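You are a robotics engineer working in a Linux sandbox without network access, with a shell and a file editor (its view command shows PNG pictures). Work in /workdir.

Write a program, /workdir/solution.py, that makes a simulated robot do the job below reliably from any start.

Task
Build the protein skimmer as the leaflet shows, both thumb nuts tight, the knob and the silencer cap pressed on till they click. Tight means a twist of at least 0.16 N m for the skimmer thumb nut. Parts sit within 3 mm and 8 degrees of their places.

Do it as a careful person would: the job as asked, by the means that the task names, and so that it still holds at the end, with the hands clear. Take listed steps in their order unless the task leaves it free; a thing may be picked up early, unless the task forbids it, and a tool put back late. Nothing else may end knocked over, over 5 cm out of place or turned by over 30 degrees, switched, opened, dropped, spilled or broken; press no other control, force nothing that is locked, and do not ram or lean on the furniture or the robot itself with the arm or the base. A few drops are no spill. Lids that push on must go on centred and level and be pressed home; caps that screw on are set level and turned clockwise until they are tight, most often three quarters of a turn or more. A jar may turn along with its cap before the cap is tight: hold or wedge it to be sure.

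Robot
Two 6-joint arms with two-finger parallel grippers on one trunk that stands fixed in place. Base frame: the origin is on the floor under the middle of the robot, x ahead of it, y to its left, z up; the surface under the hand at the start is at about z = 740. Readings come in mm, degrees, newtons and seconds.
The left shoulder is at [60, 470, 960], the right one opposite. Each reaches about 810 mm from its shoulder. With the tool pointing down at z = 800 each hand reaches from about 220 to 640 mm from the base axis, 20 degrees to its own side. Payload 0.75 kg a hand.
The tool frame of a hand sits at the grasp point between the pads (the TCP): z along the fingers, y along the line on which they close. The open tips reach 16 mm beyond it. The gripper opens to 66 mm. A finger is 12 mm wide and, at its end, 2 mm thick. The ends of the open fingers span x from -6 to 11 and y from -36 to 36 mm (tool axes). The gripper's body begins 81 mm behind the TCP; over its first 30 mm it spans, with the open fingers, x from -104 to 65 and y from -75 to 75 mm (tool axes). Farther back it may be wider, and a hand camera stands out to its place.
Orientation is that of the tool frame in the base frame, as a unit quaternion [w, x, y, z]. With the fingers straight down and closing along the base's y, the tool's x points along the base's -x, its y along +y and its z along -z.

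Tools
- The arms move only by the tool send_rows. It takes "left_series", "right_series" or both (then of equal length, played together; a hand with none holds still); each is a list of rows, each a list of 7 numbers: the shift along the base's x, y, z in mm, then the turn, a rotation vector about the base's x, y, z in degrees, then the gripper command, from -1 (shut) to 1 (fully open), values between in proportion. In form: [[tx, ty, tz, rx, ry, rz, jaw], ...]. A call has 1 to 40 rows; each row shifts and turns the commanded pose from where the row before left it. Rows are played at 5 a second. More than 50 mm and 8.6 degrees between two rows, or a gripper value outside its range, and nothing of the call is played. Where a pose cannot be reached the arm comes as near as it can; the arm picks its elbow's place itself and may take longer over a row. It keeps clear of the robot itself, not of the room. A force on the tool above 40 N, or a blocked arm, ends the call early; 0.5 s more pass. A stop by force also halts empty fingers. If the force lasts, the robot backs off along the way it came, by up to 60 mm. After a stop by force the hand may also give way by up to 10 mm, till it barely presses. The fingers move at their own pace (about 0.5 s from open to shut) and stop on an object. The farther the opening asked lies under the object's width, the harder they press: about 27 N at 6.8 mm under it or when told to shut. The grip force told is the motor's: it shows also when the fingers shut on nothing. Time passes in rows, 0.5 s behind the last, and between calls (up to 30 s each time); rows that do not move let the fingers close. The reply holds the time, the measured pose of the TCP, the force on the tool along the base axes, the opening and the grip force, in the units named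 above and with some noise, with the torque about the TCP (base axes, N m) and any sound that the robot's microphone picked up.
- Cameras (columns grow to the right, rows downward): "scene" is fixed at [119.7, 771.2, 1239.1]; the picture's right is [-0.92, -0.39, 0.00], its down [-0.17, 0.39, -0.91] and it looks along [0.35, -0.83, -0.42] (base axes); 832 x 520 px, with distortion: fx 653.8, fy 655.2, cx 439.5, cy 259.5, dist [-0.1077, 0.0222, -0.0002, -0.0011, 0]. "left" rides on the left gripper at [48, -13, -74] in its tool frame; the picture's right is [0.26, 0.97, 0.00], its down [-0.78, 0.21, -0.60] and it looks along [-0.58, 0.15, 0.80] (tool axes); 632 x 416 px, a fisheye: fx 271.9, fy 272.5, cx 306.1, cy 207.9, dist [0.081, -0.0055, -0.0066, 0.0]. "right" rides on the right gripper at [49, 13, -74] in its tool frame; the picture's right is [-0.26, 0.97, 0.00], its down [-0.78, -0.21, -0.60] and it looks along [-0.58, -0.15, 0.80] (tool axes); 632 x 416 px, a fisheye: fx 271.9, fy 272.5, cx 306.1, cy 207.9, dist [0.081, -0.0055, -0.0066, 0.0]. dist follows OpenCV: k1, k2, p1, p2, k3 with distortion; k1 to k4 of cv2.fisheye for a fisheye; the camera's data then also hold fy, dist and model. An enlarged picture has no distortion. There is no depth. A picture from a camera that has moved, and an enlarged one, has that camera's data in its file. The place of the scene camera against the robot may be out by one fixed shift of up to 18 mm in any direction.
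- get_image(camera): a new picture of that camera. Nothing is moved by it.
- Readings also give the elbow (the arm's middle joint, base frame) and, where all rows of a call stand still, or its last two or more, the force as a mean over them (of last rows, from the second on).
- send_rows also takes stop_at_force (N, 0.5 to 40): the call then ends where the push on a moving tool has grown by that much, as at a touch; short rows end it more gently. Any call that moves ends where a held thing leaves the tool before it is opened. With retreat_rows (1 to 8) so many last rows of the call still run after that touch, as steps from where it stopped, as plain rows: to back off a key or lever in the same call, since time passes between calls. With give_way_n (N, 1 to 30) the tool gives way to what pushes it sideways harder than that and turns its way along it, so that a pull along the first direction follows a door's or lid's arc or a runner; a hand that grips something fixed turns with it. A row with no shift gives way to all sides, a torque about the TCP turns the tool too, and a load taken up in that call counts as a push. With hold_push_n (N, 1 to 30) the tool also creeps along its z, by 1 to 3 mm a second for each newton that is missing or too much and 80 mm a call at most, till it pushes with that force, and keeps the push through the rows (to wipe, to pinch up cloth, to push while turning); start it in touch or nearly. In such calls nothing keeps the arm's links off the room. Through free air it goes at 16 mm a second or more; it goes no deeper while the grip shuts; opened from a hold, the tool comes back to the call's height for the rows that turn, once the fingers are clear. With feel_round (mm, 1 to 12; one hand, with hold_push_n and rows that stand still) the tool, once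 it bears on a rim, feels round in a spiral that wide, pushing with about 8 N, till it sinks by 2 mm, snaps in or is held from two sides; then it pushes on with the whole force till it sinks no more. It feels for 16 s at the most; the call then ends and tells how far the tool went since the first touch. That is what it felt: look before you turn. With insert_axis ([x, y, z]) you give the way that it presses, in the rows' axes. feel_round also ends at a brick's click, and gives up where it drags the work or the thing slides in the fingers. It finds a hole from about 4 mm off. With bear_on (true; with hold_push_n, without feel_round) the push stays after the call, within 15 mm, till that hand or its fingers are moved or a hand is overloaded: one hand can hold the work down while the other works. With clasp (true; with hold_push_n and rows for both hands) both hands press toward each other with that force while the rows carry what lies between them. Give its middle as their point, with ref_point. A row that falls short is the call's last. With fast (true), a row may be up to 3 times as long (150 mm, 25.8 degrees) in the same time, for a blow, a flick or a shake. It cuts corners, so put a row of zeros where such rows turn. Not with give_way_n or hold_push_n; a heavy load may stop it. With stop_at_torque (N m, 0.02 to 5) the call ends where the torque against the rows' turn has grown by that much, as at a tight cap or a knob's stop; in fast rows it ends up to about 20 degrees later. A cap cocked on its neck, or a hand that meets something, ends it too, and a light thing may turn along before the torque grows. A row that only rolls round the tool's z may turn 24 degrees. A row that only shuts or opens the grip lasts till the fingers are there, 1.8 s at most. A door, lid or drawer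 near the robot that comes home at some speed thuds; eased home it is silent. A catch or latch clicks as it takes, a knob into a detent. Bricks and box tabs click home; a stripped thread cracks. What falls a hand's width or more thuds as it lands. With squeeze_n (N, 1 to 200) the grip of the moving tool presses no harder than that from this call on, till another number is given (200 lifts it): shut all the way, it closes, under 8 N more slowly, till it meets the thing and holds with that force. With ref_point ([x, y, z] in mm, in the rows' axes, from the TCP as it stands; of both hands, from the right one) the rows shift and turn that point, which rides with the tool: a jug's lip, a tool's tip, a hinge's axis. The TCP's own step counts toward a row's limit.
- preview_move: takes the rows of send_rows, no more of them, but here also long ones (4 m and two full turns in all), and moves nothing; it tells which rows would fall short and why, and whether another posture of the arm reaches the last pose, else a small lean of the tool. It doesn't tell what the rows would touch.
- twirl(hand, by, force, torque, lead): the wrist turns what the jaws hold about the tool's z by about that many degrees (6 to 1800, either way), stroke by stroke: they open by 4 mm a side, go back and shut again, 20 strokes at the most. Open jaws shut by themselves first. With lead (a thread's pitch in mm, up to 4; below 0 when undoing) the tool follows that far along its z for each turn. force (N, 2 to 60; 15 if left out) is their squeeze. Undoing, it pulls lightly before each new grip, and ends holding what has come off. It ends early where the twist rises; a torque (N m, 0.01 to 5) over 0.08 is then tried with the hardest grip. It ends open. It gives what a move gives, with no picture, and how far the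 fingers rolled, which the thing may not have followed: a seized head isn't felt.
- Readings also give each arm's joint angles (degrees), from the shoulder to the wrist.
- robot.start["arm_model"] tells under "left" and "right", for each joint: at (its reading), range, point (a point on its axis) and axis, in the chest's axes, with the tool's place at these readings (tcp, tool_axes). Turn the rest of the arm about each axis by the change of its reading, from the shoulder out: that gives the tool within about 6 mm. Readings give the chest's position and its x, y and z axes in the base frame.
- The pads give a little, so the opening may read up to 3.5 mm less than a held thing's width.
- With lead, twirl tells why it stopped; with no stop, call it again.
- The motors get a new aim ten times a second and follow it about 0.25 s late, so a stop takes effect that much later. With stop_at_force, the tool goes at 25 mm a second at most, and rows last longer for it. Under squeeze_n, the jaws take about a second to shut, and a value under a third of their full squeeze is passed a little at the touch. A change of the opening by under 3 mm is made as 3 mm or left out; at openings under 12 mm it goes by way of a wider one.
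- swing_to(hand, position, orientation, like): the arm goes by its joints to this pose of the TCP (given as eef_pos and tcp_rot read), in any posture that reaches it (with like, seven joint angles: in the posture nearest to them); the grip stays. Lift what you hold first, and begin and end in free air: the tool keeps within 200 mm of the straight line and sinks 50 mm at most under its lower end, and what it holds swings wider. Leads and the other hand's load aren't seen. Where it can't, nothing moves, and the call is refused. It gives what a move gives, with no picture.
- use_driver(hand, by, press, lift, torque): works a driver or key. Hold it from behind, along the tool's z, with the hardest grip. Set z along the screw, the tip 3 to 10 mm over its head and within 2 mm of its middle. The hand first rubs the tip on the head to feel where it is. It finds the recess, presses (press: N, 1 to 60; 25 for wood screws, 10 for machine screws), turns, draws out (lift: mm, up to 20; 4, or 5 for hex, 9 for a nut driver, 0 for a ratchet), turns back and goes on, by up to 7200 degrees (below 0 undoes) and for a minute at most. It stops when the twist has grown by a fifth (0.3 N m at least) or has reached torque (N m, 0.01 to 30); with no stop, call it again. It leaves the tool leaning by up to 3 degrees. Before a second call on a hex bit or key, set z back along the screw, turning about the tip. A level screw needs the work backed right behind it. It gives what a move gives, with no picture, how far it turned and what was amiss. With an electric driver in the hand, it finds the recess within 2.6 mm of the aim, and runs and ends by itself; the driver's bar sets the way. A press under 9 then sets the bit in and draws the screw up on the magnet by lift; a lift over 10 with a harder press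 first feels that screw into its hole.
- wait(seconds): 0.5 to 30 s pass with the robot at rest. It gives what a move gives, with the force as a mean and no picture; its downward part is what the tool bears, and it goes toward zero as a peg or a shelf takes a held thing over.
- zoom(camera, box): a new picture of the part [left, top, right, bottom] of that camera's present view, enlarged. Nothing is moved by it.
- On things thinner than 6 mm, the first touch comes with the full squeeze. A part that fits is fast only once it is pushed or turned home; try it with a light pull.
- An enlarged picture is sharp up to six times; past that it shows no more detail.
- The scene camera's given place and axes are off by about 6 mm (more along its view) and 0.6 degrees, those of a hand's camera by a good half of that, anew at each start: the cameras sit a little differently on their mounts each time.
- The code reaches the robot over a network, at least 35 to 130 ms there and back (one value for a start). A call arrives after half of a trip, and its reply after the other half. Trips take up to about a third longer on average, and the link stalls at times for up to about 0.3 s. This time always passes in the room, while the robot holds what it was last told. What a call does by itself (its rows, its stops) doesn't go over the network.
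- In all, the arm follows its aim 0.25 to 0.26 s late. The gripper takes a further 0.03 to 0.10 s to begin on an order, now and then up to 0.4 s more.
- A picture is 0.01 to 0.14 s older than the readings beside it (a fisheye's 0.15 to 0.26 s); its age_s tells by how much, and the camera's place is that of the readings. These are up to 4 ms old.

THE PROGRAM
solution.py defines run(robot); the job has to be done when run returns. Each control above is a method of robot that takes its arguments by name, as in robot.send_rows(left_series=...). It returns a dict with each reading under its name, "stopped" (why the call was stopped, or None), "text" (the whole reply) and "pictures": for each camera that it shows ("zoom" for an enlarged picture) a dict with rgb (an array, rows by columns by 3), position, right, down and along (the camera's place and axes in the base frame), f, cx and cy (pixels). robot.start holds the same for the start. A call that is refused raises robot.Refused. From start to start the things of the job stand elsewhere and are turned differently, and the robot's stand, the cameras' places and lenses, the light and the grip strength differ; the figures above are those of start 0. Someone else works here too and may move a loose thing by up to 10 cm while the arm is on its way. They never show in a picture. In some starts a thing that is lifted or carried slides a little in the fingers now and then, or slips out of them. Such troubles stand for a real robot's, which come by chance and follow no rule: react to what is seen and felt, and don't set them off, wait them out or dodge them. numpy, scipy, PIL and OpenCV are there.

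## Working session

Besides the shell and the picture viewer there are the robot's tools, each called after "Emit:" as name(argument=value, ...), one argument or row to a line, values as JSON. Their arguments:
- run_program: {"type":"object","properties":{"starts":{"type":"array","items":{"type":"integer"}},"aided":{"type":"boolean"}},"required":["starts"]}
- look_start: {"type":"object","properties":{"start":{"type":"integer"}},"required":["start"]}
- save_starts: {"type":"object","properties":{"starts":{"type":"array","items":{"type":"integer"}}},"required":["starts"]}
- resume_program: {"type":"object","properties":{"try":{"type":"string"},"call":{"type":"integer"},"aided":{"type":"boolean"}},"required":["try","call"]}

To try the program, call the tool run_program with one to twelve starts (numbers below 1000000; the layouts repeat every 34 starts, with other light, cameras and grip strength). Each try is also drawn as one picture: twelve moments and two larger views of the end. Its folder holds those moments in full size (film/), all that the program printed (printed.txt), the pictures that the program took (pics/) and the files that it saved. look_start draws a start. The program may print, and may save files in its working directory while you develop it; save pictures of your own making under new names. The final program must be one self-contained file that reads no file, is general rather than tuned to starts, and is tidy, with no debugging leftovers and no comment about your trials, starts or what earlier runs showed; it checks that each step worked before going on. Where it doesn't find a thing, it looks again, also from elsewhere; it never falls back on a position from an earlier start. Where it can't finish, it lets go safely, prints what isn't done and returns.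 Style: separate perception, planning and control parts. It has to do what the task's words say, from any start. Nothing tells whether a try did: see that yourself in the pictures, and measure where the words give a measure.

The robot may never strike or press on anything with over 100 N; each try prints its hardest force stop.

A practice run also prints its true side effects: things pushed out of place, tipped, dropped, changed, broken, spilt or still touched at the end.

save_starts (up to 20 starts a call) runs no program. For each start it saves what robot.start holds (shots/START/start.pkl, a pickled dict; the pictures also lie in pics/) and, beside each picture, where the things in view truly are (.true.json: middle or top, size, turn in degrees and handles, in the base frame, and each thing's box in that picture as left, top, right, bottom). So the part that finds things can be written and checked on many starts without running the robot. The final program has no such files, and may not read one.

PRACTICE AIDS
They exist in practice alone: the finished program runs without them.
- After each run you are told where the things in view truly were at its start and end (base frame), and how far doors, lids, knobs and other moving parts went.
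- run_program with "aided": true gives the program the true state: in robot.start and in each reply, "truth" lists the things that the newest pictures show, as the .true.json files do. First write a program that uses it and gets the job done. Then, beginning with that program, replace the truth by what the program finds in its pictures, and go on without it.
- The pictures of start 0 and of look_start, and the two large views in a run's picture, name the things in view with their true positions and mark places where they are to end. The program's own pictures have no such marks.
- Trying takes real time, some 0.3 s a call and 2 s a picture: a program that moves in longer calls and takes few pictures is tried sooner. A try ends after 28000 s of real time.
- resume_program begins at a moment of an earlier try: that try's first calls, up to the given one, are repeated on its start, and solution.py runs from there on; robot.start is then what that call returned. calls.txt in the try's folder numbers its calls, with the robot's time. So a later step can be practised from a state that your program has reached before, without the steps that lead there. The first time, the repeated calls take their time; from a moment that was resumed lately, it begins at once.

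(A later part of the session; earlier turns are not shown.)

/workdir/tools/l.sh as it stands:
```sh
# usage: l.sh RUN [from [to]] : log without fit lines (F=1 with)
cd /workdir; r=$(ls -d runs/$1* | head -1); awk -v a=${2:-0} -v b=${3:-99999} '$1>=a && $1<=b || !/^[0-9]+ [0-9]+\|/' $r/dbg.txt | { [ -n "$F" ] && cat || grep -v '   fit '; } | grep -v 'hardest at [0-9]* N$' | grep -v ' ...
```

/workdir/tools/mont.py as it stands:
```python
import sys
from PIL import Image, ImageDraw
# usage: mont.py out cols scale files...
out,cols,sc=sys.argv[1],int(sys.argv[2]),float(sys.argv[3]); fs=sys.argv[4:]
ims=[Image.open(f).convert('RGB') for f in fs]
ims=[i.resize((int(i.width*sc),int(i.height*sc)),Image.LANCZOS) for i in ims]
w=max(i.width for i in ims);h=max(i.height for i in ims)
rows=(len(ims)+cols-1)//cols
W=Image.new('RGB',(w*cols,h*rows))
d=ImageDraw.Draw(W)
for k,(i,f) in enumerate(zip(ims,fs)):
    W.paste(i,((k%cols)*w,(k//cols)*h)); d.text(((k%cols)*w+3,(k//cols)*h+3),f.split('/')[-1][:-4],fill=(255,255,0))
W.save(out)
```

```bash
cd /workdir && cat src/h_plan.py
```

```text
# ======================================================================
# Planning: clearance, ways through the air, grasps and places
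# ======================================================================

SPINS = np.radians(np.arange(0, 360, 5))
LEANS = np.radians([0, 7, -10, 14, 21, -20, 28, -28, 34, -35, 39, 44, 48, 52])


def beyond(value, limit, scale):
    """A cost that grows with the square of how far a value lies past a limit."""
    return max((value - limit) / scale, 0.0) ** 2


class Obstacles:
    """Points to keep clear of."""

    def __init__(self, clouds):
        self.points = np.vstack([np.zeros((0, 3)), *clouds])

    @classmethod
    def of_things(cls, placed):
        return cls(apply(T, cloud(thing.kind)) for thing, T in placed)

    @classmethod
    def of_arm(cls, arm, *postures):
        return cls(apply(T, surface(solids, 22.0)) for q in postures for solids, T in arm.bodies(q))

    def near(self, point, radius):
        return Obstacles([self.points[np.linalg.norm(self.points[:, :2] - point[:2], axis=1) < radius]])

    def gap(self, solids, T, enough):
        """The distance to some solids at a pose, if it is less than enough."""
        lowest = apply(T, bounds(solids))[:, 2].min()
        x, y, z = points = apply(inv(T), self.points[self.points[:, 2] > lowest - enough]).T.copy()
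        for solid in solids:
            low, high = solid.low - max(enough, 0), solid.high + max(enough, 0)
            near = (z > low[2]) & (z < high[2]) & (x > low[0]) & (x < high[0]) & (y > low[1]) & (y < high[1])
            if near.any():
                enough = min(enough, solid.distance(points[:, near].T).min())
        return enough


def height_over_table(solids, T):
    """How far blocks stay from the table, and from the platform that the arms stand on."""
    x, _, z = apply(T, np.vstack([solid.corners for solid in solids])).T
    return np.minimum(z - TABLE_Z, np.maximum(x - PLATFORM_X, z - PLATFORM_Z)).min()


def posture_cost(q):
    """Low where the elbow is bent, the wrist is far from straight and no joint is near its end."""
    if q is None:
        return math.inf
    _, shoulder, elbow, twist, pitch, roll = q / DEG
    bends = beyond(shoulder, 66, 1) + beyond(elbow, 52, -18) + beyond(pitch, 35, -14)
    return bends + (twist / 75) ** 2 + 0.5 * (roll / 150) ** 4


def grasp(thing, spin, lean, side=1):
    """The tool's pose in a part's axes."""
    grip, R = GRIPS[thing.kind], tool_axes(spin, lean)
    return pose([*grip.centre, grip.height] + side * grip.wall * R[:, 1] - R @ PADS, R)


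def ledge(thing):
    """How far apart and how high on a part the fingertips push it: on its top rim, unless its grip names a better place."""
    rim = [r for solid in thing.solids if isinstance(solid, Lathe) for r, z in solid.a if z == thing.height]
    return GRIPS[thing.kind].ledge or (sum(rim) - 1.7, thing.height)


def touch(thing, spin, lean):
    """The tool's pose in a part's axes with the fingertips resting on its ledge."""
    R = tool_axes(spin, lean)
    return pose(ledge(thing)[1] * EZ - R @ (PADS + [5 * np.sign(lean), 0, 2]), R)


def open_width(thing):
    return min(GRIPS[thing.kind].width + 12, Arm.OPEN)


def approach_height(thing, G):
    """How far the tool must rise from a grasp till the fingertips are well above the part."""
    return thing.height - apply(G, PADS)[2] + 24


def home_posture(arm):
    return arm.solve(pose([250, 380 * arm.sign, 1030], tool_axes(-0.4 * arm.sign)))


class Carry(NamedTuple):
    """An arm takes a part by a grasp and sets it at a pose."""
    cost: float = math.inf
    arm: Arm = None
    grasp: np.ndarray = None
    goal: np.ndarray = None


class Planner:
    def __init__(self, world):
        self.world = world
        self.reserved = []

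    def standing(self, *but):
        """The things that stand in the room, with their poses."""
        return [(thing, thing.T) for thing in self.world.located()
                if thing not in but and not any(thing.frame.hangs_on(arm.tool) for arm in self.world.arms)]

    def way(self, arm, goal):
        """Joint angles to pass on the lowest free way to a posture, or None."""
        things = Obstacles.of_things(self.standing())
        other = self.world.other(arm)
        neighbour = Obstacles.of_arm(other, other.angles)
        held = self.world.held_by(arm)

        def gap(q):
            bodies = arm.bodies(q, max(arm.opening, arm.width))
            floor = height_over_table(*bodies[0]) + 8
            for thing in held:
                bodies.append((thing.solids, arm.pose_at(q) @ thing.frame.local))
                floor = min(floor, apply(bodies[-1][1], thing.corners)[:, 2].min() - TABLE_Z + 8)
            return min(floor, *(min(things.gap(*body, 22), neighbour.gap(*body, 50) - 28) for body in bodies))

        def free(stations, margin):
            for a, b in zip([start, *stations], stations):
                for share in np.linspace(0, 1, int(np.abs(b - a) @ [520, 350, 250, 200, 200, 110] / 18) + 2)[1:]:
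                    q = a + (b - a) * share
                    allowed = min(near - 2 + 0.05 * norm(forward(q)[:3, 3] - point) for point, near in ends)
                    if gap(q) < min(margin, allowed):
                        return False
            return True

        start = arm.angles
        ends = [(forward(q)[:3, 3], gap(q)) for q in (start, goal)]
        lowest = min(point[2] for point, _ in ends)
        for margin in (20, 12, 6, 2):
            if free([goal], margin):
                return [goal]
            for detour, rise in itertools.product((False, True), range(40, 440, 45)):
                middle = (climb(home_posture(arm), lowest + rise) or [home_posture(arm)])[-1:] * detour
                stations = climb(start, lowest + rise) + middle + climb(goal, lowest + rise)[::-1] + [goal]
                if free(stations, margin):
                    return stations
        return None

    def grasp_costs(self, arm, thing, T, grasps, rise, obstacles, bound, opening=None):
        """For each grasp of a part at a pose, the cost of coming to it from above."""
        hand, tips = HAND_BODY + hand_camera(arm.sign), fingers(opening or open_width(thing))
        itself = Obstacles.of_things([] if self.world.holder(thing) else [(thing, T)])
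        costs = np.full(len(grasps), math.inf)
        for k, G in enumerate(grasps):
            tool = T @ G
            cost = posture_cost(arm.solve(tool))
            if cost >= bound[k] or min(height_over_table(tips, tool) - 1.2, height_over_table(hand, tool) - 6) < 0:
                continue
            top = max(rise, approach_height(thing, G))
            cost = max(cost, 0.7 * posture_cost(arm.solve(T @ raised(G, top + 8))))
            gap = 14.0
            for up in np.linspace(4, top, 3) if cost < bound[k] else ():
                at = T @ raised(G, up)
                gap = obstacles.gap(tips, at, obstacles.gap(hand, at, gap + 4) - 4)
                if gap < 2.5 or itself.gap(tips, at, 3) < 1.5 or itself.gap(hand, at, 8) < 7:
                    break
            else:
                costs[k] = cost + beyond(gap, 14, -7)
        return costs

    def carry(self, thing, start, goal, rise=0.0, leans=LEANS, bound=math.inf, placed=None, between=()):
        """The best way for one arm to take a part from one pose to another.

        A round part may spin on the way, unless it has to pass given poses between the two."""
        everything = Obstacles.of_things(self.standing(thing) if placed is None else placed)
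        here, there = (everything.near(T[:3, 3], 260) for T in (start, goal))
        best, lift = Carry(bound), GRIPS[thing.kind].lift
        spinning = np.where(np.eye(len(SPINS)) + (thing.round and not between), 0, math.inf)
        for lean, arm, side in itertools.product(leans, self.world.arms, (1, -1) if GRIPS[thing.kind].wall else (1,)):
            own = (lean / ((13 if GRIPS[thing.kind].wall else 28) * DEG)) ** 2 + 0.3 * (lean < 0)
            if own >= best.cost:
                continue
            grasps = [grasp(thing, spin, lean, side) for spin in SPINS]
            heights = np.array([apply(start @ G, PADS)[2] for G in grasps])
            own += heights.max() - heights
            taking = own + self.grasp_costs(arm, thing, start, grasps, lift, here, best.cost - own)
            for T in between:
                taking += 0.3 * self.grasp_costs(arm, thing, T, grasps, 0, here, min(best.cost, 1e9) - taking)
            if taking.min() >= best.cost:
                continue
            first, taking = (taking + spinning).argmin(1), (taking + spinning).min(1)
            total = taking + self.grasp_costs(arm, thing, goal, grasps, rise, there, min(best.cost, 1e9) - taking)
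            k = total.argmin()
            if total[k] < best.cost:
                best = Carry(total[k], arm, grasps[first[k]], spun(goal, SPINS[k] - SPINS[first[k]]))
        return best if best.arm else Carry()

    def levelling(self, thing, level):
        """A carry that turns a part level where it hangs, with as little spin as keeps the hand clear all the way."""
        best = Carry()
        for spin in np.radians([0, 12, -12, 25, -25]):
            goal, own = spun(level, spin), (spin / (15 * DEG)) ** 2
            between = [nudged(thing.T, twist_between(thing.T, goal) * share) for share in (0.25, 0.5, 0.75)]
            carry = self.carry(thing, thing.T, goal, bound=best.cost - own, between=between)
            best = carry._replace(cost=carry.cost + own) if carry.arm else best
        return best

    def push(self, thing, goal):
        """The best way to push a part down to a pose with the fingertips, one of them on its higher side."""
        obstacles, best = Obstacles.of_things(self.standing(thing)).near(goal[:3, 3], 260), Carry()
        for lean, arm in itertools.product(LEANS[:8], self.world.arms):
            touches = [touch(thing, spin, lean) for spin in SPINS]
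            own = (lean / (7 * DEG)) ** 2 + np.array([
                norm(twist_between(arm.T, goal @ G) / spreads(300, 300, 180, 180))
                + (np.cross(thing.T[:3, 2], (goal @ G)[:3, 1])[2] / (3 * DEG)) ** 2 for G in touches])
            costs = own + self.grasp_costs(arm, thing, goal, touches, thing.T[2, 3] - goal[2, 3] + 24, obstacles,
                                           best.cost - own, ledge(thing)[0] + 5)
            if costs.min() < best.cost:
                best = Carry(costs.min(), arm, touches[costs.argmin()], goal)
        return best

    def crowded(self, arm, poses):
        """Whether the other arm is too near for the tool to go to some poses."""
        other = self.world.other(arm)
        neighbour = Obstacles.of_arm(other, other.angles)
        postures = [arm.solve(T, limits=False) for T in poses]
        return any(neighbour.gap(*body, 45) < 45 for q in postures if q is not None for body in arm.bodies(q))

    def free_places(self, thing):
        """Poses on the table at which a part would stand clear of everything, the handiest first."""
        taken = np.vstack([apply(T, cloud(other.kind))[::3, :2] for other, T in self.standing(thing)])
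        radius = np.linalg.norm(cloud(thing.kind)[:, :2], axis=1).max()
        spots = lattice(np.arange(270, 600, 20), np.arange(-480, 481, 20)).astype(float)
        room = cKDTree(taken).query(spots)[0] - radius
        for other, T in self.reserved:
            room = np.minimum(room, cKDTree(apply(T, cloud(other.kind))[:, :2]).query(spots)[0] - radius - 35)
        reach = np.min([np.linalg.norm(spots - arm.origin[:2], axis=1) for arm in self.world.arms], axis=0)
        cost = np.abs(reach - 470) / 100 + np.linalg.norm(spots - thing.T[:2, 3], axis=1) / 300 + 2 * ramp(room, 50, 10)
        cost[(room < 12) | (self.world.inland(spots) < radius + 20)] = math.inf
        while cost.min() < math.inf:
            spot = spots[cost.argmin()]
            cost[np.linalg.norm(spots - spot, axis=1) < 55] = math.inf
            for turn in (0,) if thing.round else (0, 1, -1, 2):
                yield pose([*spot, TABLE_Z], rot_z(yaw_of(thing.T) + turn * math.pi / 2))

    def nearest_arm(self, point):
        return min(self.world.arms, key=lambda arm: norm(point - arm.origin))

    def handy_place(self, thing, arm):
        """A free place at which an arm can take a part from straight above, or None."""
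        near = (T for T in self.free_places(thing) if norm((T[:3, 3] - arm.origin)[:2]) < 520)
        return next((T for T in near if self.carry(thing, T, T, leans=[0], bound=2).arm), None)

    def aside(self, thing, away_from=None):
        """A carry of a part to a free place."""
        best = Carry()
        places = (T for T in self.free_places(thing) if not away_from or norm((T - away_from.T)[:2, 3]) > 260)
        for count, place in enumerate(places):
            best = min(best, self.carry(thing, thing.T, place, bound=best.cost), key=lambda carry: carry.cost)
            if best.cost < 1 + 0.5 * count:
                break
        return best

    def hindrance(self, thing):
        """A loose part that keeps the hands from a part and can itself be taken, or None."""
        def taking(part, *without):
            return self.carry(part, part.T, part.T, placed=self.standing(part, *without)).cost

        if taking(thing) < math.inf:
            return None
        apart = {other: norm((T - thing.T)[:2, 3]) for other, T in self.standing(thing) if other.round and not other.frame.parent}
        near = [other for other in apart if apart[other] < 250 and taking(other) < math.inf]
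        return min(near, key=lambda other: (taking(thing, other), apart[other]), default=None)

    def as_held(self, thing, place, rise=0.0, bound=math.inf):
        """The best pose at a place for a part as it is held now, or None."""
        spins = SPINS if thing.round else SPINS[:1]
        grasps = [pose(rotation=rot_z(spin)) @ inv(thing.frame.local) for spin in spins]
        obstacles = Obstacles.of_things(self.standing()).near(place[:3, 3], 260)
        costs = self.grasp_costs(self.world.holder(thing), thing, place, grasps, rise, obstacles, np.full(len(spins), bound))
        return spun(place, spins[costs.argmin()]) if costs.min() < bound else None

    def unload(self, thing):
        """A free place for a held part, a little above the table if the fingers reach too low; or None."""
        poses = (self.as_held(thing, raised(place, up), 25, 8) for up in (0, 3, 8) for place in self.free_places(thing))
        return next((T for T in poses if T is not None), None)

    def route(self, thing, goal, rise=0.0, leans=LEANS):
        """The next carry on a part's way to a pose, and whether it arrives; if not, it ends with a new grasp on the table."""
        best = direct = self.carry(thing, thing.T, goal, rise, leans)
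        bound = direct.cost - 3 if thing.steady else 0
        for count, place in enumerate(self.free_places(thing)):
            if bound < 1.5 + 0.4 * count:
                break
            second = self.carry(thing, place, goal, rise, leans, bound)
            first = self.carry(thing, thing.T, place, bound=bound - second.cost) if second.arm else second
            if first.arm:
                best, bound = first, first.cost + second.cost
        nearer = self.nearer(thing, goal, bound - 6)
        return (nearer, False) if nearer.arm else (best, best is direct)

    def nearer(self, thing, goal, bound):
        """A carry that brings a part toward the arm on whose side a pose lies."""
        arm, best = self.nearest_arm(goal[:3, 3]), Carry(bound)
        for place in self.free_places(thing) if bound > 0 else ():
            now, then = (norm((T[:3, 3] - arm.origin)[:2]) for T in (thing.T, place))
            rest = beyond(then, 540, 80)
            if max(then, 540) < now - 40 and rest < best.cost:
                carry = self.carry(thing, thing.T, place, bound=best.cost - rest)
                best = carry._replace(cost=carry.cost + rest) if carry.arm else best
        return best

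    def in_the_way(self, T):
        """The things that would stand too near the base at a pose."""
        plate, near = SHAPES["base"][0], []
        for thing, at in self.standing(self.world.things["base"]):
            points = apply(inv(T) @ at, cloud(thing.kind)[::4]) * [1, 1, 0] + 6 * EZ
            roomy = thing.round and thing.kind not in ("pump", "bubble plate", "body tube")
            if thing.frame.parent is None and plate.distance(points).min() < (35 if roomy else 14):
                near.append(thing)
        return near

    def work_place(self):
        """A pose for the base at which both arms reach it well and the nuts can be turned from straight above."""
        base, plate = self.world.things["base"], self.world.things["cone plate"]
        shoulders = np.array([arm.origin[:2] for arm in self.world.arms])
        poses = [pose([x, y, TABLE_Z], rot_z(yaw))
                 for x, y, yaw in lattice(range(290, 420, 15), range(-120, 121, 20), SPINS[::6])]
        ranked = []
        for T in [base.T] + poses:
            reach = np.linalg.norm(apply(T, STUDS)[:, None, :2] - shoulders, axis=2)
            if reach.min(1).max() < 565 and self.world.inland(apply(T, base.corners)).min() > 0:
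                near = self.in_the_way(T)
                if all(thing.round for thing in near):
                    cost = beyond(reach.mean(0).max(), 530, 35) + beyond(reach.min(1).max(), 520, 30) + len(near)
                    ranked.append((cost, T, near))
        best, bound = None, math.inf
        for count, (cost, T, near) in enumerate(sorted(ranked, key=lambda entry: entry[0])):
            if cost + 0.15 * count >= bound:
                break
            if not np.allclose(T, base.T):
                cost += 1 + 0.5 * min(self.carry(base, base.T, T, placed=self.standing(base, *near)).cost, 30)
            if cost < bound:
                placed = self.standing(base, plate, *near) + [(base, T)]
                cost += 0.5 * min(self.carry(plate, plate.T, T @ pose((0, -10, 127)), 35, placed=placed).cost, 10)
            if cost < bound:
                best, bound = T, cost
        return best

    def viewpoints(self, arm, point, clear_of=(), distances=(230, 280, 340), hidden_by=(), radius=25.0):
        """Postures from which a hand's camera sees a point from the side, the best first."""
        things = Obstacles.of_things(self.standing())
        other = self.world.other(arm)
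        neighbour = Obstacles.of_arm(other, *(clear_of or [other.angles]))
        placed = [(thing.solids, T) for thing, T in self.standing()] + list(hidden_by)
        ranked = []
        for distance, around, elevation in itertools.product(distances, range(-60, 61, 20), (22, 35, 50)):
            q = view_posture(arm, point, distance, arm.azimuth(point) + around * DEG, elevation * DEG)
            if q is None:
                continue
            bodies = arm.bodies(q, Arm.OPEN)
            if height_over_table(*bodies[0]) < 40 or any(things.gap(*body, 25) < 25 or neighbour.gap(*body, 60) < 60
                                                         for body in bodies):
                continue
            eye = (arm.pose_at(q) @ self.world.eyes[arm].frame.local)[:3, 3]
            targets = point + np.linspace(-radius, radius, 7)[:, None] * unit(np.cross(point - eye, EZ))
            depth = cast_rays([(solids, shifted(T, -eye)) for solids, T in placed], unit(targets - eye))[0]
            cost = 6 * np.mean(depth < distance - radius - 15) + distance / 100 + elevation / 30 + norm(q - arm.angles) / 3
            ranked.append((cost + 0.5 * posture_cost(q) + beyond(eye[0], 200, -70), q))
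        return [q for _, q in sorted(ranked, key=lambda entry: entry[0])]


def climb(q, level, step=70):
    """Postures that take the tool straight up to a level over the shoulder, drawing it in where the arm is too short."""
    T, stations = forward(q), []
    rise = level - T[2, 3]
    for up in np.linspace(0, rise, int(rise / step) + 2)[1:] if rise > 5 else ():
        wrist = T[:3, 3] - T[:3, 2] * HAND + up * EZ
        wrist[2] = min(wrist[2], 480)
        wrist[:2] *= min(1, math.sqrt(599 ** 2 - wrist[2] ** 2) / norm(wrist[:2]))
        higher = inverse(pose(wrist + T[:3, 2] * HAND, T[:3, :3]), limits=False)
        higher[5] = q[5] + wrap(higher[5] - q[5])
        stations.append(np.clip(higher, JOINT_LOW, JOINT_HIGH))
    return stations


def view_posture(arm, point, distance, azimuth, elevation, roll=0.0, squint=0.6):
    """Joint angles at which the hand's camera sees a point, squinting toward the gap between the fingers; or None."""
    sight = rot_z(azimuth) @ rot_y(elevation) @ EX
    R = tool_axes(azimuth, 0, roll)
    R = turn_onto(R @ unit([-squint, 0.27 * squint * arm.sign, 1]), sight) @ R
    return arm.solve(pose(point - sight * distance - R @ [48, -13 * arm.sign, -74], R))


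def overlook(arm, point, distance=370.0, around=0.0, roll=0.0):
    """Joint angles at which the hand's camera looks steeply down at a point, or None."""
    views = [(view_posture(arm, point, distance, arm.azimuth(point) + around, elevation * DEG, roll, 0.35), elevation)
             for elevation in range(50, 90, 5)]
    return min(views, key=lambda view: posture_cost(view[0]) + ((view[1] - 68) / 15) ** 2)[0]
```

```bash
cd /workdir && F=1 W=170 sh tools/l.sh 048_start129 1084 1140
```

```text
1084 1488| fit right cone plate q0.68 n450 [-0.1 -0.3 -0.2 0. -0. -0.1]
1084 1488| fit right neck tube q0.62 n450 [ 0.1 -0.2 -0.4 0.7 0.4 0.2]
1084 1488| FITTED neck tube [ 0.41 0.14 -0.04] tilt 0.5 True
1084 1488| CHECKPOINT 14 small seal
1084 1488| pick small seal right lean -20 cost 8.4
1088 1507| fit right small seal q0.80 n450 [-1.4 0.6 -0.2 0.1 -0.1 -0.7]
1090 1509| at [ 0.32 0.32 -0.24 0.04 -0.24 0.12]
1091 1510| width 4.3
1094 1512| fit right small seal q0.91 n450 [-0.3 1. 0. -0.9 -1.8 -0.2]
1098 1525| fit left cone plate q0.69 n450 [ 0.1 0.3 0.2 -0. 0. 0.1]
1098 1525| fit left neck tube q0.54 n450 [-0.4 0.7 0.5 0.9 0.6 0.1]
1098 1525| fit left small seal q0.75 n450 [ 0.4 -0.2 0.4 0.1 -1.1 0.1]
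1099 1525| fit right cone plate q0.64 n421 [ 0. -0.3 -0.1 -0. -0.1 -0. ]
1099 1525| fit right neck tube q0.58 n282 [ 0.6 -0.2 -0.1 -0.7 -0.7 0.5]
1099 1525| fit right small seal q0.78 n326 [-0.2 0.1 -0.1 0. 0. 0. ]
1099 1525| measured [-0.23 1.08 64.35] tilt 1.0 F [10. 10. 2.3]
1100 1527| aligned [0. 0.] [-0.38 -0.3 51.96]
1101 1528| landed [ 0.13 -0.68 50.51] [8.2 8.2 2.6]
1102 1530| pushed 1 [ 0.34 -0.62 49.77] [ 6.7 5.3 11.1]
1103 1531| pushed 3 [ 0.08 -0.9 49.3 ] [0.9 0.3 9.8]
1105 1532| fit left cone plate q0.71 n450 [-0.3 0.1 -0. 0. -0. -0.1]
1105 1532| fit left neck tube q0.62 n348 [-0.2 0.5 0.5 3.4 2.2 -0. ]
1105 1532| fit left small seal q0.74 n450 [-0.4 -0.1 0.3 1.1 0.2 0.5]
1106 1532| fit right cone plate q0.70 n439 [ 0.1 -0.1 -0. 0. 0. -0. ]
1106 1532| fit right neck tube q0.46 n450 [-0.4 0.2 0. -0.4 -0. -0.6]
1106 1532| fit right small seal q0.76 n270 [ 0.4 -0.1 -0.2 0. 0.1 -0.1]
1106 1532| measured [ 0.91 1.63 49.36] tilt 2.0 F [1.1 0.6 8.9]
1106 1532| tube [ 0.38 0.33 -0.24 -1.66 2.2 0.37] level 1.87
1107 1534| aligned [-0.07 0.34] [-0.48 0.55 52.48]
1108 1535| landed [ 0.41 0.99 50.75] [8.1 8. 3.4]
1109 1536| pushed 1 [-0.05 0.63 50.52] [-1.1 -0.6 6. ]
1110 1537| pushed 3 [ 0.03 0.05 50.21] [-0.4 -0.2 9.4]
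1112 1538| fit left cone plate q0.70 n450 [ 0.4 -0.1 0.2 -0. 0. 0.1]
1112 1538| fit left neck tube q0.61 n357 [-0.2 0.7 1. 3.9 2.5 0. ]
1112 1538| fit left small seal q0.76 n450 [ 0.4 -0.2 0.4 0.7 0.2 0.2]
1113 1538| fit right cone plate q0.70 n437 [-0.1 -0. -0.1 -0. -0. -0.1]
1113 1538| fit right neck tube q0.42 n450 [ 0.6 -0.5 -0.3 -0.7 -0.7 -0. ]
1113 1538| fit right small seal q0.72 n271 [-0. 0.1 -0.2 0. 0. 0. ]
1113 1538| measured [ 1.36 3.69 50.84] tilt 1.9 F [ 0.6 1.1 10.8]
1113 1538| tube [ 0.76 0.9 -0.43 -1.37 2.23 0.01] level 3.93
1115 1541| aligned [-0.2 0.01] [ 0.49 0.56 51.22]
1116 1542| landed [ 0.29 -0.07 50.57] [10.6 11. 3.1]
1117 1543| pushed 1 [-0.18 -0.47 49.73] [2.6 1.7 7.9]
1118 1544| pushed 3 [-0.42 -0.53 48.31] [ 4.1 3.4 11.3]
1120 1546| fit left cone plate q0.70 n450 [ 0.1 -0. 0.1 -0. -0. 0. ]
1120 1546| fit left neck tube q0.61 n347 [-0.2 0.3 -0.1 1.3 1.1 0. ]
1120 1546| fit left small seal q0.69 n450 [ 0.2 0. 1. 3.3 0.9 -2.5]
1121 1546| fit right cone plate q0.73 n414 [-0.2 -0.1 -0. 0.1 0. -0.1]
1121 1546| fit right neck tube q0.41 n450 [-0.2 0.4 0.2 1.1 0.5 -0. ]
1121 1546| fit right small seal q0.74 n261 [ 0.2 -0.1 -0.2 0. 0. -0. ]
1121 1546| measured [ 0.45 1.73 49.15] tilt 1.5 F [ 4.3 2. 10.9]
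1121 1546| tube [ 0.22 0.59 -0.32 -1.54 2.13 0.01] level 1.79
1122 1548| aligned [-0.28 0.02] [-0.06 0.59 52.84]
1123 1549| landed [ 0.26 0.21 49.53] [ 9.9 10.4 5.5]
1124 1550| pushed 1 [ 0.04 0.18 49.51] [10.9 12.1 4.4]
1125 1551| pushed 3 [-0.3 -0.72 48.78] [9.9 9.5 8.2]
1127 1552| fit left cone plate q0.69 n450 [-0.6 0. -0.1 0. -0. -0.2]
1127 1552| fit left neck tube q0.54 n381 [ 0.1 -0.8 0.5 -1.1 0.1 -0. ]
1127 1552| fit left small seal q0.70 n450 [-0.6 -0.1 0.5 2.3 0.7 -1.6]
1128 1552| fit right cone plate q0.68 n415 [ 0.3 0.2 -0. 0.1 0. 0.1]
1128 1552| fit right neck tube q0.45 n320 [ 0.1 -0. 0.2 0.6 0. 0. ]
1128 1552| fit right small seal q0.74 n266 [ 0.4 -0.1 -0.2 -0.1 0. -0. ]
1128 1552| measured [-0.25 -0.42 48.82] tilt 2.5 F [8.6 8.3 8.3]
1128 1552| tube [ 0.95 0.79 0.12 -0.23 -0.33 -0. ] level 0.49
1132 1557| fit left cone plate q0.80 n450 [ 0. -0. -0.2 -0. -0. -0. ]
1132 1557| fit left neck tube q0.32 n335 [-0.3 0.4 -0.6 -0.7 1.1 0. ]
1132 1557| fit left small seal q0.03 n450 [ 0.4 0.7 -5.3 -6.3 9.6 -0. ]
1133 1557| fit right cone plate q0.60 n450 [ 0.1 -0.3 0. 0. 0. 0.1]
1133 1557| fit right neck tube q0.46 n450 [-0.7 -0. 0.1 0.6 -0.3 -0. ]
1133 1557| fit right small seal q0.30 n450 [ 1.1 -0.2 10.2 20.4 -9.9 -0.3]
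1133 1557| TROUBLE the small seal is not seen where it should be
1140 1568| fit right cone plate q0.81 n265 [ 0.6 0.4 -0.2 -0. 0. 0. ]
```

```bash
cd /workdir && cat src/c_parts.py; cat src/f_eyes.py
```

```text
# ======================================================================
# The robot's hand and the parts of the kit, in mm; a part's origin is the middle of its underside
# ======================================================================

TABLE_Z = 740.0
PLATFORM_X, PLATFORM_Z = 195.0, 845.0

PADS = np.array([3.55, 0.0, 13.6])
FULL_SQUEEZE = 200
HAND_BODY = [box(FINGER, *span, outlined=False) for span in (
    ((-21, 22), (-75, 75), (-104, -76)), ((-35, 35), (-45, 45), (-104, -91)), ((-35, 35), (-35, 35), (-215, -104)),
    ((-113, -35), (-24, 24), (-140, -98)))]
ARM_LINK = [rod(FINGER, 36, -25, 325, outlined=False)]


def table_top(corners):
    return [Block(TABLE, [(x, y, z) for x, y in corners for z in (TABLE_Z - 30, TABLE_Z)])]


@functools.lru_cache
def hand_camera(sign):
    return [box(FINGER, (22, 48), (-sign * 5, -sign * 22), (-94, -85), False),
            box(FINGER, (43, 68), (-sign * 1, -sign * 28), (-99, -70), False)]


@functools.lru_cache(maxsize=64)
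def fingers(width):
    """The two fingers at an opening, in the tool's axes."""
    blade = (((-1.45, 8.55), (0.05, 1.7), 15.6), ((-19.3, 18.15), (4.95, 24.1), -34))
    bulge = (((-19, 18), (5, 24), -33), ((-23, 28), (5.5, 28), -43), ((-27, 31), (5.5, 29), -52),
             ((-27, 28), (5.5, 29), -60))
    root = (((-20, 22), (4, 29), -60), ((-20, 22), (4, 29), -76))
    return [Block(FINGER, [(x, side * (width / 2 + y), z) for xs, ys, z in piece for x in xs for y in ys], piece is blade)
            for side in (1, -1) for piece in (blade, bulge, root)]


def tube(material, inner, outer, bottom, top):
    return Lathe(material, [(inner, bottom), (outer, bottom), (outer, top), (inner, top)])


def seal(inner, outer, c):
    return Lathe(BLACK, [(inner + c, 0), (outer - c, 0), (outer, c), (outer, 5 - c), (outer - c, 5), (inner + c, 5),
                         (inner, 5 - c), (inner, c)])


SHAPES = {
    "base": [
        Block(WHITE, [(sx * (89.8 - d), sy * (59.8 - d), z) for sx in (1, -1) for sy in (1, -1)
                      for d, z in ((1.9, 0), (0, 1.9), (0, 10.4), (1.6, 12))]),
        *[rod(WHITE, 6, 12, 127, (x, -10)) for x in (-66, 66)],
        *[Lathe(STEEL, [(0, 127), (3, 127), (3, 143), (1.9, 144), (0, 144)], (x, -10)) for x in (-66, 66)],
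        Lathe(WHITE, [(20.75, 12), (25.2, 12), (25.2, 21.5), (23.7, 23), (22.25, 23), (20.75, 21.5)], (0, -10)),
        Lathe(BLUE, [(5.45, 12), (10.25, 12), (10.25, 26), (8.25, 26), (5.45, 23)], (-46, 36)),
        Lathe(RED, [(8.55, 12), (13.3, 12), (13.3, 26), (11.4, 26), (8.55, 23)], (46, 36))],
    "seal board": [box(WOOD, (-97, 72), (-35.5, 35.5), (0, 8)), box(WOOD, (-76.5, -4.5), (-8, 8), (8, 17)),
                   box(WOOD, (15, 66.5), (-6, 6), (8, 17))],
    "pipe stand": [box(WOOD, (-51, 117.5), (-34.5, 34.5), (0, 8)), box(WOOD, (-46, 47), (-22, 22), (8, 40))],
    "pump": [Lathe(BLACK, [(0, 0), (19, 0), (20, 1), (20, 37), (16.4, 40), (5.95, 40), (5.95, 54.5), (4.5, 56), (0, 56)])],
    "large seal": [seal(25.87, 29.13, 0.65)],
    "bubble plate": [Lathe(RED, [(6.5, 0), (23.55, 0), (23.55, 10.5), (22.55, 11.5), (6.5, 11.5)])],
    "body tube": [tube(GLASS, 25.85, 29, 0, 110)],
    "cone plate": [
        box(RED, (-79.9, 79.9), (-35.8, 61.9), (0.1, 7.9)),
        Lathe(WHITE, [(11, 8), (29, 8), (18, 30.5), (18, 50), (15.55, 50), (14.4, 48.8), (14.4, 36), (11, 36)]),
        *[rod(RED, radius, 7, 7.92, at) for radius, at in ((3.75, (66, 0)), (3.75, (-66, 0)), (5.8, (-46, 46)),
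                                                           (8.8, (46, 46)))]],
    "thumb nut": [Lathe(WHITE, [(3.4, 0), (8, 0), (8, 6), (12.55, 6), (12.55, 16), (11.5, 17), (3.4, 17)])],
    "air pipe": [Lathe(BLUE, [(2.75, 0), (4, 0), (5, 1), (5, 144), (4, 145), (2.75, 145)])],
    "outlet pipe": [Lathe(WHITE, [(5.5, 0), (7, 0), (8, 1), (8, 149), (7, 150), (5.5, 150)])],
    "silencer": [Lathe(BLUE, [(5.4, 0), (8.9, 0), (8.9, 9.7), (15, 14.2), (15, 16), (18.5, 19.3), (18.5, 27), (15, 27),
                              (15, 35.6), (11.9, 35.6), (11.9, 16), (0, 16), (0, 12), (5.4, 12)])],
    "knob": [Lathe(BLACK, [(8.3, 0), (14.25, 0), (14.25, 11.3), (13.85, 11.8), (13.85, 15.6), (11.8, 17.7), (0, 17.7),
                           (0, 12), (8.3, 12)])],
    "foam": [Lathe(YELLOW, [(0, 0), (9.8, 0), (11.2, 1.4), (11.2, 30.5), (9.7, 32), (0, 32)])],
    "silencer cap": [Lathe(WHITE, [(15.4, 0), (18.5, 0), (18.5, 24), (16.5, 26), (0, 26), (0, 22), (15.4, 22)])],
    "neck tube": [tube(GLASS, 11.15, 14, 0, 63.6)],
    "small seal": [seal(14.55, 19.05, 0.8)],
    "collection cup": [tube(RED, 14.65, 29.05, 0, 3), tube(GLASS, 26, 29.05, 3, 59.7), tube(GLASS, 14.65, 17.3, 3, 21.7)],
    "cup lid": [Lathe(RED, [(0, 0), (23.2, 0), (25.2, 2), (25.2, 6), (30, 6), (30, 9), (29, 10), (0, 10)]),
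                Lathe(WHITE, [(0, 10), (9, 10), (9, 24), (7, 26), (0, 26)])],
}

RIDERS = {"seal board": {"large seal": (-40, 0, 17), "small seal": (40, 0, 17)},
          "pipe stand": {"outlet pipe": (-25, 0, 8), "air pipe": (25, 0, 8)}}


@functools.lru_cache
def cloud(kind):
    return surface(SHAPES[kind], 5.0)


class Grip(NamedTuple):
    """Where the pads take a part: across its middle, or across its wall at a radius."""
    height: float
    width: float
    wall: float = 0.0
    lift: float = 25.0
    force: float = FULL_SQUEEZE
    centre: tuple = (0, 0)
    ledge: tuple = ()
    weight: float = 0.0


GRIPS = {
    "base": Grip(17, 50.3, centre=(0, -10), weight=4.2), "large seal": Grip(4.3, 3.1, wall=27.6, ledge=(52, 5)),
    "pump": Grip(30, 40), "bubble plate": Grip(7, 47.1), "body tube": Grip(99, 58),
    "cone plate": Grip(41, 36, weight=1.3), "thumb nut": Grip(10, 25.1),
    "air pipe": Grip(136, 10, lift=52), "outlet pipe": Grip(140, 16, lift=52), "silencer": Grip(24, 37, lift=40),
    "knob": Grip(10, 28.3), "foam": Grip(26, 22.4, force=12), "silencer cap": Grip(17, 37), "neck tube": Grip(54, 28),
    "small seal": Grip(4.3, 4.4, wall=16.8, ledge=(31.4, 5)), "collection cup": Grip(50, 58.1),
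    "cup lid": Grip(19, 18, ledge=(40, 10)),
}


class Finish(NamedTuple):
    """How deep and how near the middle a part lies once it has entered, the least and most force that push it home,
    and the depth from which it stays by itself."""
    depth: float
    leeway: float
    forces: tuple = ()
    hold: float = 2.0


FINISHES = {"set": Finish(2.2, 5, (5, 15)), "press": Finish(2.2, 5, (30, 35)), "click": Finish(0.4, 1.9, (30, 35)),
            "slip on": Finish(0.8, 1.5, (20, 30), 0.3), "screw": Finish(0.4, 1.9)}


class Step(NamedTuple):
    """A part goes to a seat in its host's axes; the gates are the heights above the seat at which it must enter."""
    part: str
    host: str
    seat: tuple
    gates: tuple
    finish: str = "set"
    loose_host: bool = False


LEAFLET = [
    Step("large seal", "base", (0, -10, 12), (11,), "slip on"),
    Step("pump", "base", (0, -10, 12), (11,)),
    Step("bubble plate", "pump", (0, 0, 40), (16,)),
    Step("body tube", "base", (0, -10, 17), (47, 6)),
    Step("cone plate", "base", (0, -10, 127), (17,)),
    Step("first nut", "base", (-66, -10, 135), (9,), "screw"),
    Step("second nut", "base", (66, -10, 135), (9,), "screw"),
    Step("air pipe", "base", (-46, 36, 12), (123, 14), "press"),
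    Step("outlet pipe", "base", (46, 36, 12), (123, 14), "press"),
    Step("silencer", "air pipe", (0, 0, 133), (12,)),
    Step("knob", "outlet pipe", (0, 0, 138), (12,), "click"),
    Step("foam", "silencer", (0, 0, 16), (19.6,)),
    Step("silencer cap", "silencer", (0, 0, 27), (21, 8.6), "click"),
    Step("neck tube", "cone plate", (0, 0, 36), (14,)),
    Step("small seal", "neck tube", (0, 0, 14), (49.6,), "slip on", loose_host=True),
    Step("collection cup", "neck tube", (0, 0, 19), (44.6,)),
    Step("cup lid", "collection cup", (0, 0, 53.2), (6.5,), "press"),
]
STUDS = [step.seat for step in LEAFLET if step.finish == "screw"]


# ======================================================================
# Perception: cameras
# ======================================================================

def camera_pose(data):
    U, _, V = np.linalg.svd(np.array([data["right"], data["down"], data["along"]]).T)
    return pose(data["position"], U @ V)


class Camera:
    """The fisheye camera on a hand."""

    SHARPEST_BOX = 100

    def __init__(self, robot, estimate, arm):
        self.robot, self.name, self.arm = robot, arm.side, arm
        self.lens = robot.start["pictures"][arm.side]
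        self.size = np.array(self.lens["rgb"].shape[1::-1])
        self.frame = Frame(estimate, arm.tool, inv(arm.read_pose) @ camera_pose(self.lens), spreads(2.8, 2.8, 0.35, 0.35))
        on_table = self.pixels(lattice(range(260, 640, 15), range(-450, 451, 15), [TABLE_Z])).astype(int)
        columns, rows = on_table[np.all((on_table >= 0) & (on_table < self.size), axis=1)].T
        colours = self.lens["rgb"][rows, columns]
        self.table = commonest(colours[colours[:, 1] > 0.6 * np.percentile(colours[:, 1], 70)])

    def pixels(self, points):
        """Where points of the room lie in the camera's own, distorted picture."""
        seen, lens = apply(inv(self.frame.T), points), self.lens
        out = np.minimum(np.arctan2(np.linalg.norm(seen[:, :2], axis=1), seen[:, 2])[:, None], 1.3)
        out = out * (1 + lens["dist"][0] * out ** 2 + lens["dist"][1] * out ** 4)
        return unit(seen[:, :2]) * out * lens["f"] + [lens["cx"], lens["cy"]]

    def take(self, points, margin=6):
        """An enlarged picture round some points of the room; None if they are out of view."""
        pixels = self.pixels(points)
        low, high = np.maximum(pixels.min(0) - margin, 0), np.minimum(pixels.max(0) + margin, self.size)
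        if np.any(high - low < 2 * margin):
            return None
        lacking = np.maximum(self.SHARPEST_BOX - (high - low), 0) / 2
        low, high = np.maximum(low - lacking, 0), np.minimum(high + lacking, self.size)
        data = self.robot.zoom(camera=self.name, box=[int(v) for v in (*low, *high)])["pictures"]["zoom"]
        picture = Picture(data, self.table)
        if picture.table_share > 0.3:
            self.table = picture.table
        return picture


class Thing:
    """A part of the kit, or a stand that parts lie on."""

    def __init__(self, name, kind, estimate):
        self.name, self.kind, self.solids = name, kind, SHAPES[kind]
        self.corners = bounds(self.solids)
        self.height = self.corners[:, 2].max()
        self.round = all(isinstance(solid, Lathe) for solid in self.solids)
        self.glassy = any(solid.material == GLASS for solid in self.solids)
        self.radius = self.corners[:, 0].max()
        self.steady = self.height < 8 * self.radius
        self.frame = Frame(estimate, None, np.eye(4), spreads())
        self.located, self.secured, self.goal = False, False, None
        self.pushes, self.retries = 0, 0

    @property
    def T(self):
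        return self.frame.T

    def standing_spread(self, level):
        """How far off the pose of a thing that stands on the table may be."""
        return spreads(level, 0.1, 0.03, 0 if self.round else 0.7 * level)


class World:
    """The arms, the cameras and the things, and how pictures correct what is known of them."""

    def __init__(self, robot):
        self.estimate = estimate = Estimate()
        self.arms = [Arm(robot, side, estimate) for side in ("left", "right")]
        self.eyes = {arm: Camera(robot, estimate, arm) for arm in self.arms}
        self.things = {name: Thing(name, name, estimate) for name in SHAPES if name != "thumb nut"}
        self.things.update({name: Thing(name, "thumb nut", estimate) for name in ("first nut", "second nut")})
        self.table = table_top(lattice((250, 750), (-500, 500)))

    def other(self, arm):
        return self.arms[arm is self.arms[0]]

    def located(self):
        lost = [thing.frame for thing in self.things.values() if not thing.located]
        return [thing for thing in self.things.values() if thing.located and not any(map(thing.frame.hangs_on, lost))]

    def holder(self, thing):
        return next((arm for arm in self.arms if thing.frame.parent is arm.tool), None)

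    def held_by(self, arm):
        return [thing for thing in self.located() if self.holder(thing) is arm]

    def marks(self, part, host):
        """The things of the skimmer against which a part is measured."""
        base, plate = self.things["base"], self.things["cone plate"]
        return list(dict.fromkeys([plate if plate.frame.parent is base.frame and plate is not part else base, host]))

    def clicks(self):
        return sum(arm.clicks for arm in self.arms)

    def inland(self, points):
        """How far points lie inside the table's edge."""
        sides = self.table[0].planes[np.abs(self.table[0].planes[:, 2]) < 0.5]
        return -(points[:, :2] @ sides[:, :2].T + sides[:, 3]).max(1)

    def thing_under(self, point, radius):
        """A thing on the table that reaches into a circle round a point, or None."""
        return next((thing for thing in self.located() if thing.frame.parent is None
                     and np.linalg.norm((apply(thing.T, cloud(thing.kind)) - point)[:, :2], axis=1).min() < radius), None)

    def jostle(self, thing, amount):
        """A thing may have shifted within its play, and so may all that it stands on."""
        for each in self.located():
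            if each is thing or thing.frame.hangs_on(each.frame):
                play = spreads(0.1, 0.1, 0.1, 0 if each.round else 0.1) * (amount if each is thing else 0.5)
                sliding = each.standing_spread(0.3 * amount) * [1, 1, 0, 0, 0, 1]
                self.estimate.loosen(each.frame, play if each.frame.parent else sliding)

    def lose(self, thing):
        """All that is known of a thing is that it lies somewhere near where it was."""
        below = pose([*thing.T[:2, 3], TABLE_Z], rot_z(yaw_of(thing.T)))
        self.estimate.put(thing.frame, None, below, thing.standing_spread(30))
        thing.located = thing.secured = False
        for arm in self.arms:
            arm.load = sum(GRIPS[held.kind].weight for held in self.held_by(arm))

    def slipped(self, arm, thing, amount):
        """A held thing may have slid or swung between the pads."""
        self.estimate.loosen(thing.frame, amount * np.array([1, 0.2, 1, 0.4 * DEG, 2 * DEG, 0.7 * DEG]), arm.T @ pose(PADS))

    def in_view(self, camera, picture, but):
        """What may hide a thing or show behind it: solids, their pose in the camera's axes, and whether that is fixed."""
        back = inv(camera.frame.T)
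        placed = [(thing.solids, thing.T, not thing.frame.hangs_on(but)) for thing in self.located() if thing.frame is not but]
        for arm in self.arms:
            bodies = arm.bodies(arm.angles, None if arm.tool is but else arm.width, arm is not camera.arm)
            placed += [(solids, T, True) for solids, T in bodies]
        shown = [(self.table, back, True)]
        for solids, T, fixed in placed:
            corners = apply(back @ T, bounds(solids))
            pixels = picture.project(corners)
            if np.any(corners[:, 2] > 0) and np.all((pixels.max(0) > 0) & (pixels.min(0) < picture.size)):
                shown.append((solids, back @ T, fixed))
        return shown

    def fit(self, camera, picture, solids, frame):
        guess, covariance = self.estimate.expected(frame, camera.frame)
        return Fit(picture, solids, guess, covariance, self.in_view(camera, picture, frame)).run()

    def accept(self, camera, fit, frame):
        """Takes a fit into the estimate, allowing for the faults of the shapes."""
        doubt = np.diag(spreads(0.06, 0.06, 0.04, 0.04) ** 2)
        doubt[:3, :3] += np.outer(fit.T[:3, 3], fit.T[:3, 3]) * 0.007 ** 2
        soften = np.linalg.inv(np.eye(6) + fit.information @ doubt)
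        pull = fit.pull - fit.information @ twist_between(fit.guess, fit.T)
        self.estimate.observe(frame, camera.frame, fit.T, soften @ fit.information, soften @ pull)

    def picture(self, camera, points):
        if any(arm.unsettled for arm in self.arms):
            reply = camera.robot.wait(seconds=0.5)
            for arm in self.arms:
                arm.take(reply)
                arm.unsettled = False
        return camera.take(points)

    def look(self, camera, *things, around=None, least=0.3):
        """Measures things in one new picture; gives those that were seen well."""
        if around is None:
            around = np.vstack([apply(thing.T, thing.corners) for thing in things])
        picture, seen = self.picture(camera, around), []
        for thing in things if picture is not None else ():
            fit = self.fit(camera, picture, thing.solids, thing.frame)
            if fit.quality > least and fit.count > 30:
                self.accept(camera, fit, thing.frame)
                seen.append(thing)
        return seen

    def measure(self, cameras, part, host, point):
        """Measures a part against the skimmer, from the working hand and from aside."""
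        base, marks = self.things["base"], self.marks(part, host)
        around = np.vstack([apply(part.T, part.corners), point + lattice((-32, 32), (-32, 32), (-22, 5))])
        seen = []
        for watcher in cameras[1:]:
            seen += self.look(watcher, base) if base in marks else []
            seen += self.look(watcher, *(thing for thing in marks if thing is not base), part, around=around)
        seen += self.look(cameras[0], *marks, part, around=around)
        if not set(marks) & set(seen):
            raise Trouble(f"the {host.name} is not seen where it should be")
        if part not in seen:
            raise Trouble(f"the {part.name} is not seen where it should be")

    def fit_fingers(self, arm):
        picture = self.picture(self.eyes[arm], apply(arm.T, [[4, -46, 16], [4, 46, 16], [-10, 0, -10]]))
        return self.fit(self.eyes[arm], picture, fingers(arm.width), arm.tool)
```

```bash
cd /workdir && ls runs/048_start129/fits | awk -F'[_.]' '$1>=1127 && $1<=1150' | head -30; cat tools/f.sh; sed -n 1128,1150p runs/048_start129/calls.txt | cut -c1-220; cat exp/common.py | head -80
```

```text
1127.jpg
1128.jpg
1132.jpg
1133.jpg
1140.jpg
1144.jpg
1149.jpg
# usage: f.sh run cols scale n1 n2 ...  (a-b = range)
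cd /workdir; r=$(ls -d runs/$1* | head -1); c=$2; s=$3; shift 3; F=""
for n in "$@"; do for k in $(seq ${n%-*} ${n#*-}); do f=$r/fits/$(printf %04d $k).jpg; [ -f $f ] && F="$F $f"; done; done
python3 tools/mont.py /tmp/m.png $c $s $F
1128 1552.9 s zoom
1129 1554.4 s send_rows
1130 1555.8 s send_rows
1131 1556.8 s wait
1132 1556.8 s zoom
1133 1557.7 s zoom
1134 1559.5 s send_rows
1135 1560.5 s send_rows
1136 1561.4 s send_rows
1137 1562.3 s send_rows
1138 1567.3 s send_rows
1139 1568.4 s wait
1140 1568.4 s zoom
1141 1571.6 s send_rows
1142 1574.5 s send_rows
1143 1575.6 s wait
1144 1575.6 s zoom
1145 1575.9 s zoom
1146 1578.5 s send_rows
1147 1581.5 s send_rows
1148 1582.6 s wait
1149 1582.6 s zoom
1150 1582.9 s zoom

from types import SimpleNamespace
import pickle, time, os, traceback
np.set_printoptions(precision=2, suppress=True, linewidth=200)
U6=spreads(1,1,1,1)
DBG=dict(n=0,t=0,f=None,keep=True)
def log(*a):
    if DBG['f'] is None: DBG['f']=open('dbg.txt','w')
    print('%d %.0f|'%(DBG['n'],DBG['t']),*a,file=DBG['f'],flush=True)
class Rec:
    def __init__(s, robot):
        s.r=robot; s.start=robot.start; s.Refused=robot.Refused; s.log=[]; s.n=0; s.tag=None
        s.log.append(dict(n=0,call='start',kw={},rep=dict(robot.start),tag=None))
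    def __getattr__(s,name):
        if name.startswith('__'): raise AttributeError(name)
        f=getattr(s.r,name)
        def g(**kw):
            s.n+=1
            r=f(**kw); DBG['n']=s.n; DBG['t']=r.get('time',DBG['t']); rep=dict(r)
            rep['pictures']={c:{k:(v if k!='rgb' else cv2.imencode('.jpg',v,[1,95,7,0x111111])[1]) for k,v in p.items()} for c,p in r.get('pictures',{}).items()}
            odd=[l for l in r['text'].split('\n') if not l.startswith(('time','left_','right_','chest','truth','Picture','picture','stops so far')) and 'joints allow' not in l]
            if odd and name!='zoom': log('   TEXT',name,' / '.join(odd)[:500])
            s.log.append(dict(n=s.n,call=name,kw=kw,rep=rep,tag=s.tag)); return r
        return g
    def save(s): pickle.dump(s.log,open('log.pkl','wb')); pickle.dump(FITS,open('fits.pkl','wb'))
def draw(pic,solids,T,others=(),im=None,text=None,up=1):
    if im is None: im=cv2.resize(np.ascontiguousarray(pic.rgb[...,::-1]),None,fx=up,fy=up,interpolation=cv2.INTER_CUBIC)
    o=Outline(pic,solids,T,list(others),1.0,700)
    for p,c in zip(pic.project(apply(T,o.points)),o.contour):
        cv2.circle(im,tuple(int(v) for v in np.round(((p+.5)*up-.5)*16)),14,(255,0,255) if c else (0,255,255),-1,16,4)
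    if text: cv2.putText(im,text,(5,22),0,.7,(0,255,0),2)
    return im
FITS=[]
def watch():
    os.makedirs('fits',exist_ok=True); plain=World.fit
    def fit(w,camera,picture,solids,frame):
        f=plain(w,camera,picture,solids,frame); name=([t.name for t in w.things.values() if t.frame is frame]+['fingers'])[0]
        d=both_parts(camera.frame.T[:3,:3])@twist_between(f.guess,f.T)/U6
        log('   fit',camera.name,name,'q%.2f n%d'%(f.quality,f.count),d.round(1))
        K={id(v):k for k,v in SHAPES.items()}
        FITS.append(dict(n=DBG['n'],cam=camera.name,name=name,T=f.T,G=f.guess,cov=f.covariance,C=camera.frame.T,q=f.quality,table=picture.table,others=[(K.get(id(s)) or [(b.material,b.corners) for b in s],T) for s,T,_ in f.others if s is not ARM_LINK]))
        picture.im=draw(picture,solids,f.T,[o[:2] for o in f.others],getattr(picture,'im',None)); picture.k=getattr(picture,'k',0)+1
        cv2.putText(picture.im,'%d %s %.2f'%(DBG['n'],name,f.quality),(5,24*picture.k),0,.8,(0,255,0),2)
        cv2.imwrite('fits/%04d.jpg'%DBG['n'],picture.im); return f
    World.fit=fit; follow=Arm.follow
    def fol(a,path,**k):
        before=[a.angles,*path][-2]; follow(a,path,**k); a.robot.log[-1].update(side=a.side,want=path[-1]-a.joints.offsets,d=path[-1]-before,aim=a.last_aim,got=a.joints.read,rows=len(path))
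    Arm.follow=fol
real_run=run
def run(robot):
    rec=Rec(robot); watch()
    try: main(rec)
    except BaseException: log(traceback.format_exc()); raise SystemExit(1)
    finally: rec.save()
NAMES={'skimmer base':'base','skimmer pump':'pump','air silencer':'silencer','silencer foam':'foam','skimmer thumb nut':'first nut','skimmer thumb nut2':'second nut'}
def truth(r):
    d={}
    for t in r['truth']:
        n=t['name']
        while n in d: n+='2'
        d[n]=t
    return d
def cheat(w,start):
    tr={NAMES.get(n,n):t for n,t in truth(start).items()}; T={}
    for n,t in tr.items(): T[n]=pose([*t['centre'][:2],t['foot_top_z'][0]],rot_z(t['yaw']*DEG))
    T['cone plate']=T['cone plate']@pose([0,-13,0]); T['seal board']=T['large seal']@pose([40,0,-17]); T['pipe stand']=T['outlet pipe']@pose([25,0,-8])
    if abs(T['base'][0,3]-405)<3: T['knob']=pose([521,-364,740]); T['silencer cap']=pose([387,-469.5,740])
    w.table=table_top(lattice((215 if 'knob' in T else 253,800),(-560,560)))
    for n in T:
        t=w.things[n]; t.located=True; w.estimate.put(t.frame,None,T[n],spreads(1 if n=='base' else 2,.1,.02,0 if t.round else 1))
def checkpoint(w,name):
    F=w.estimate.frames; r=w.arms[0].robot
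    pickle.dump(dict(start=r.start,P=w.estimate.P,frames=[(None if f.parent is None else F.index(f.parent),f.local) for f in F],table=w.table[0].corners[::2,:2],loc={n:(t.located,t.secured,F.index(t.frame)) for n,t in w.things.items()},
      arms=[(a.joints.read,a.joints.offsets,a.opening,a.extra_sag,a.last_aim,a.command) for a in w.arms],tables=[c.table for c in w.eyes.values()],n=r.n),open('ck_%d.pkl'%r.n,'wb')); log('CHECKPOINT',name)
def restore(r,run,n):
    d=pickle.load(open(f'/workdir/runs/{run}/ck_{n}.pkl','rb')); old(d); now=r.start; r.start=d['start']; w=World(r); F=w.estimate.frames; w.estimate.P=d['P']; w.table=table_top(d['table']) if 'table' in d else table_top(lattice((d['edge'],760),(-680,680))); r.n=DBG['n']=d['n']
    for f,(p,l) in zip(F,d['frames']): f.parent=None if p is None else F[p]; f.local=l
    for n,t in w.things.items(): t.located,t.secured,k=d['loc'][n]; t.frame=F[k]
    for a,v in zip(w.arms,d['arms']):
        a.joints.read,a.joints.offsets,a.opening,a.extra_sag,a.last_aim,a.command=v
```

```bash
cd /workdir && sh tools/f.sh 048_start129 3 0.75 1127 1128 1132 1133 1140 1144
```

```text
(no output)
```

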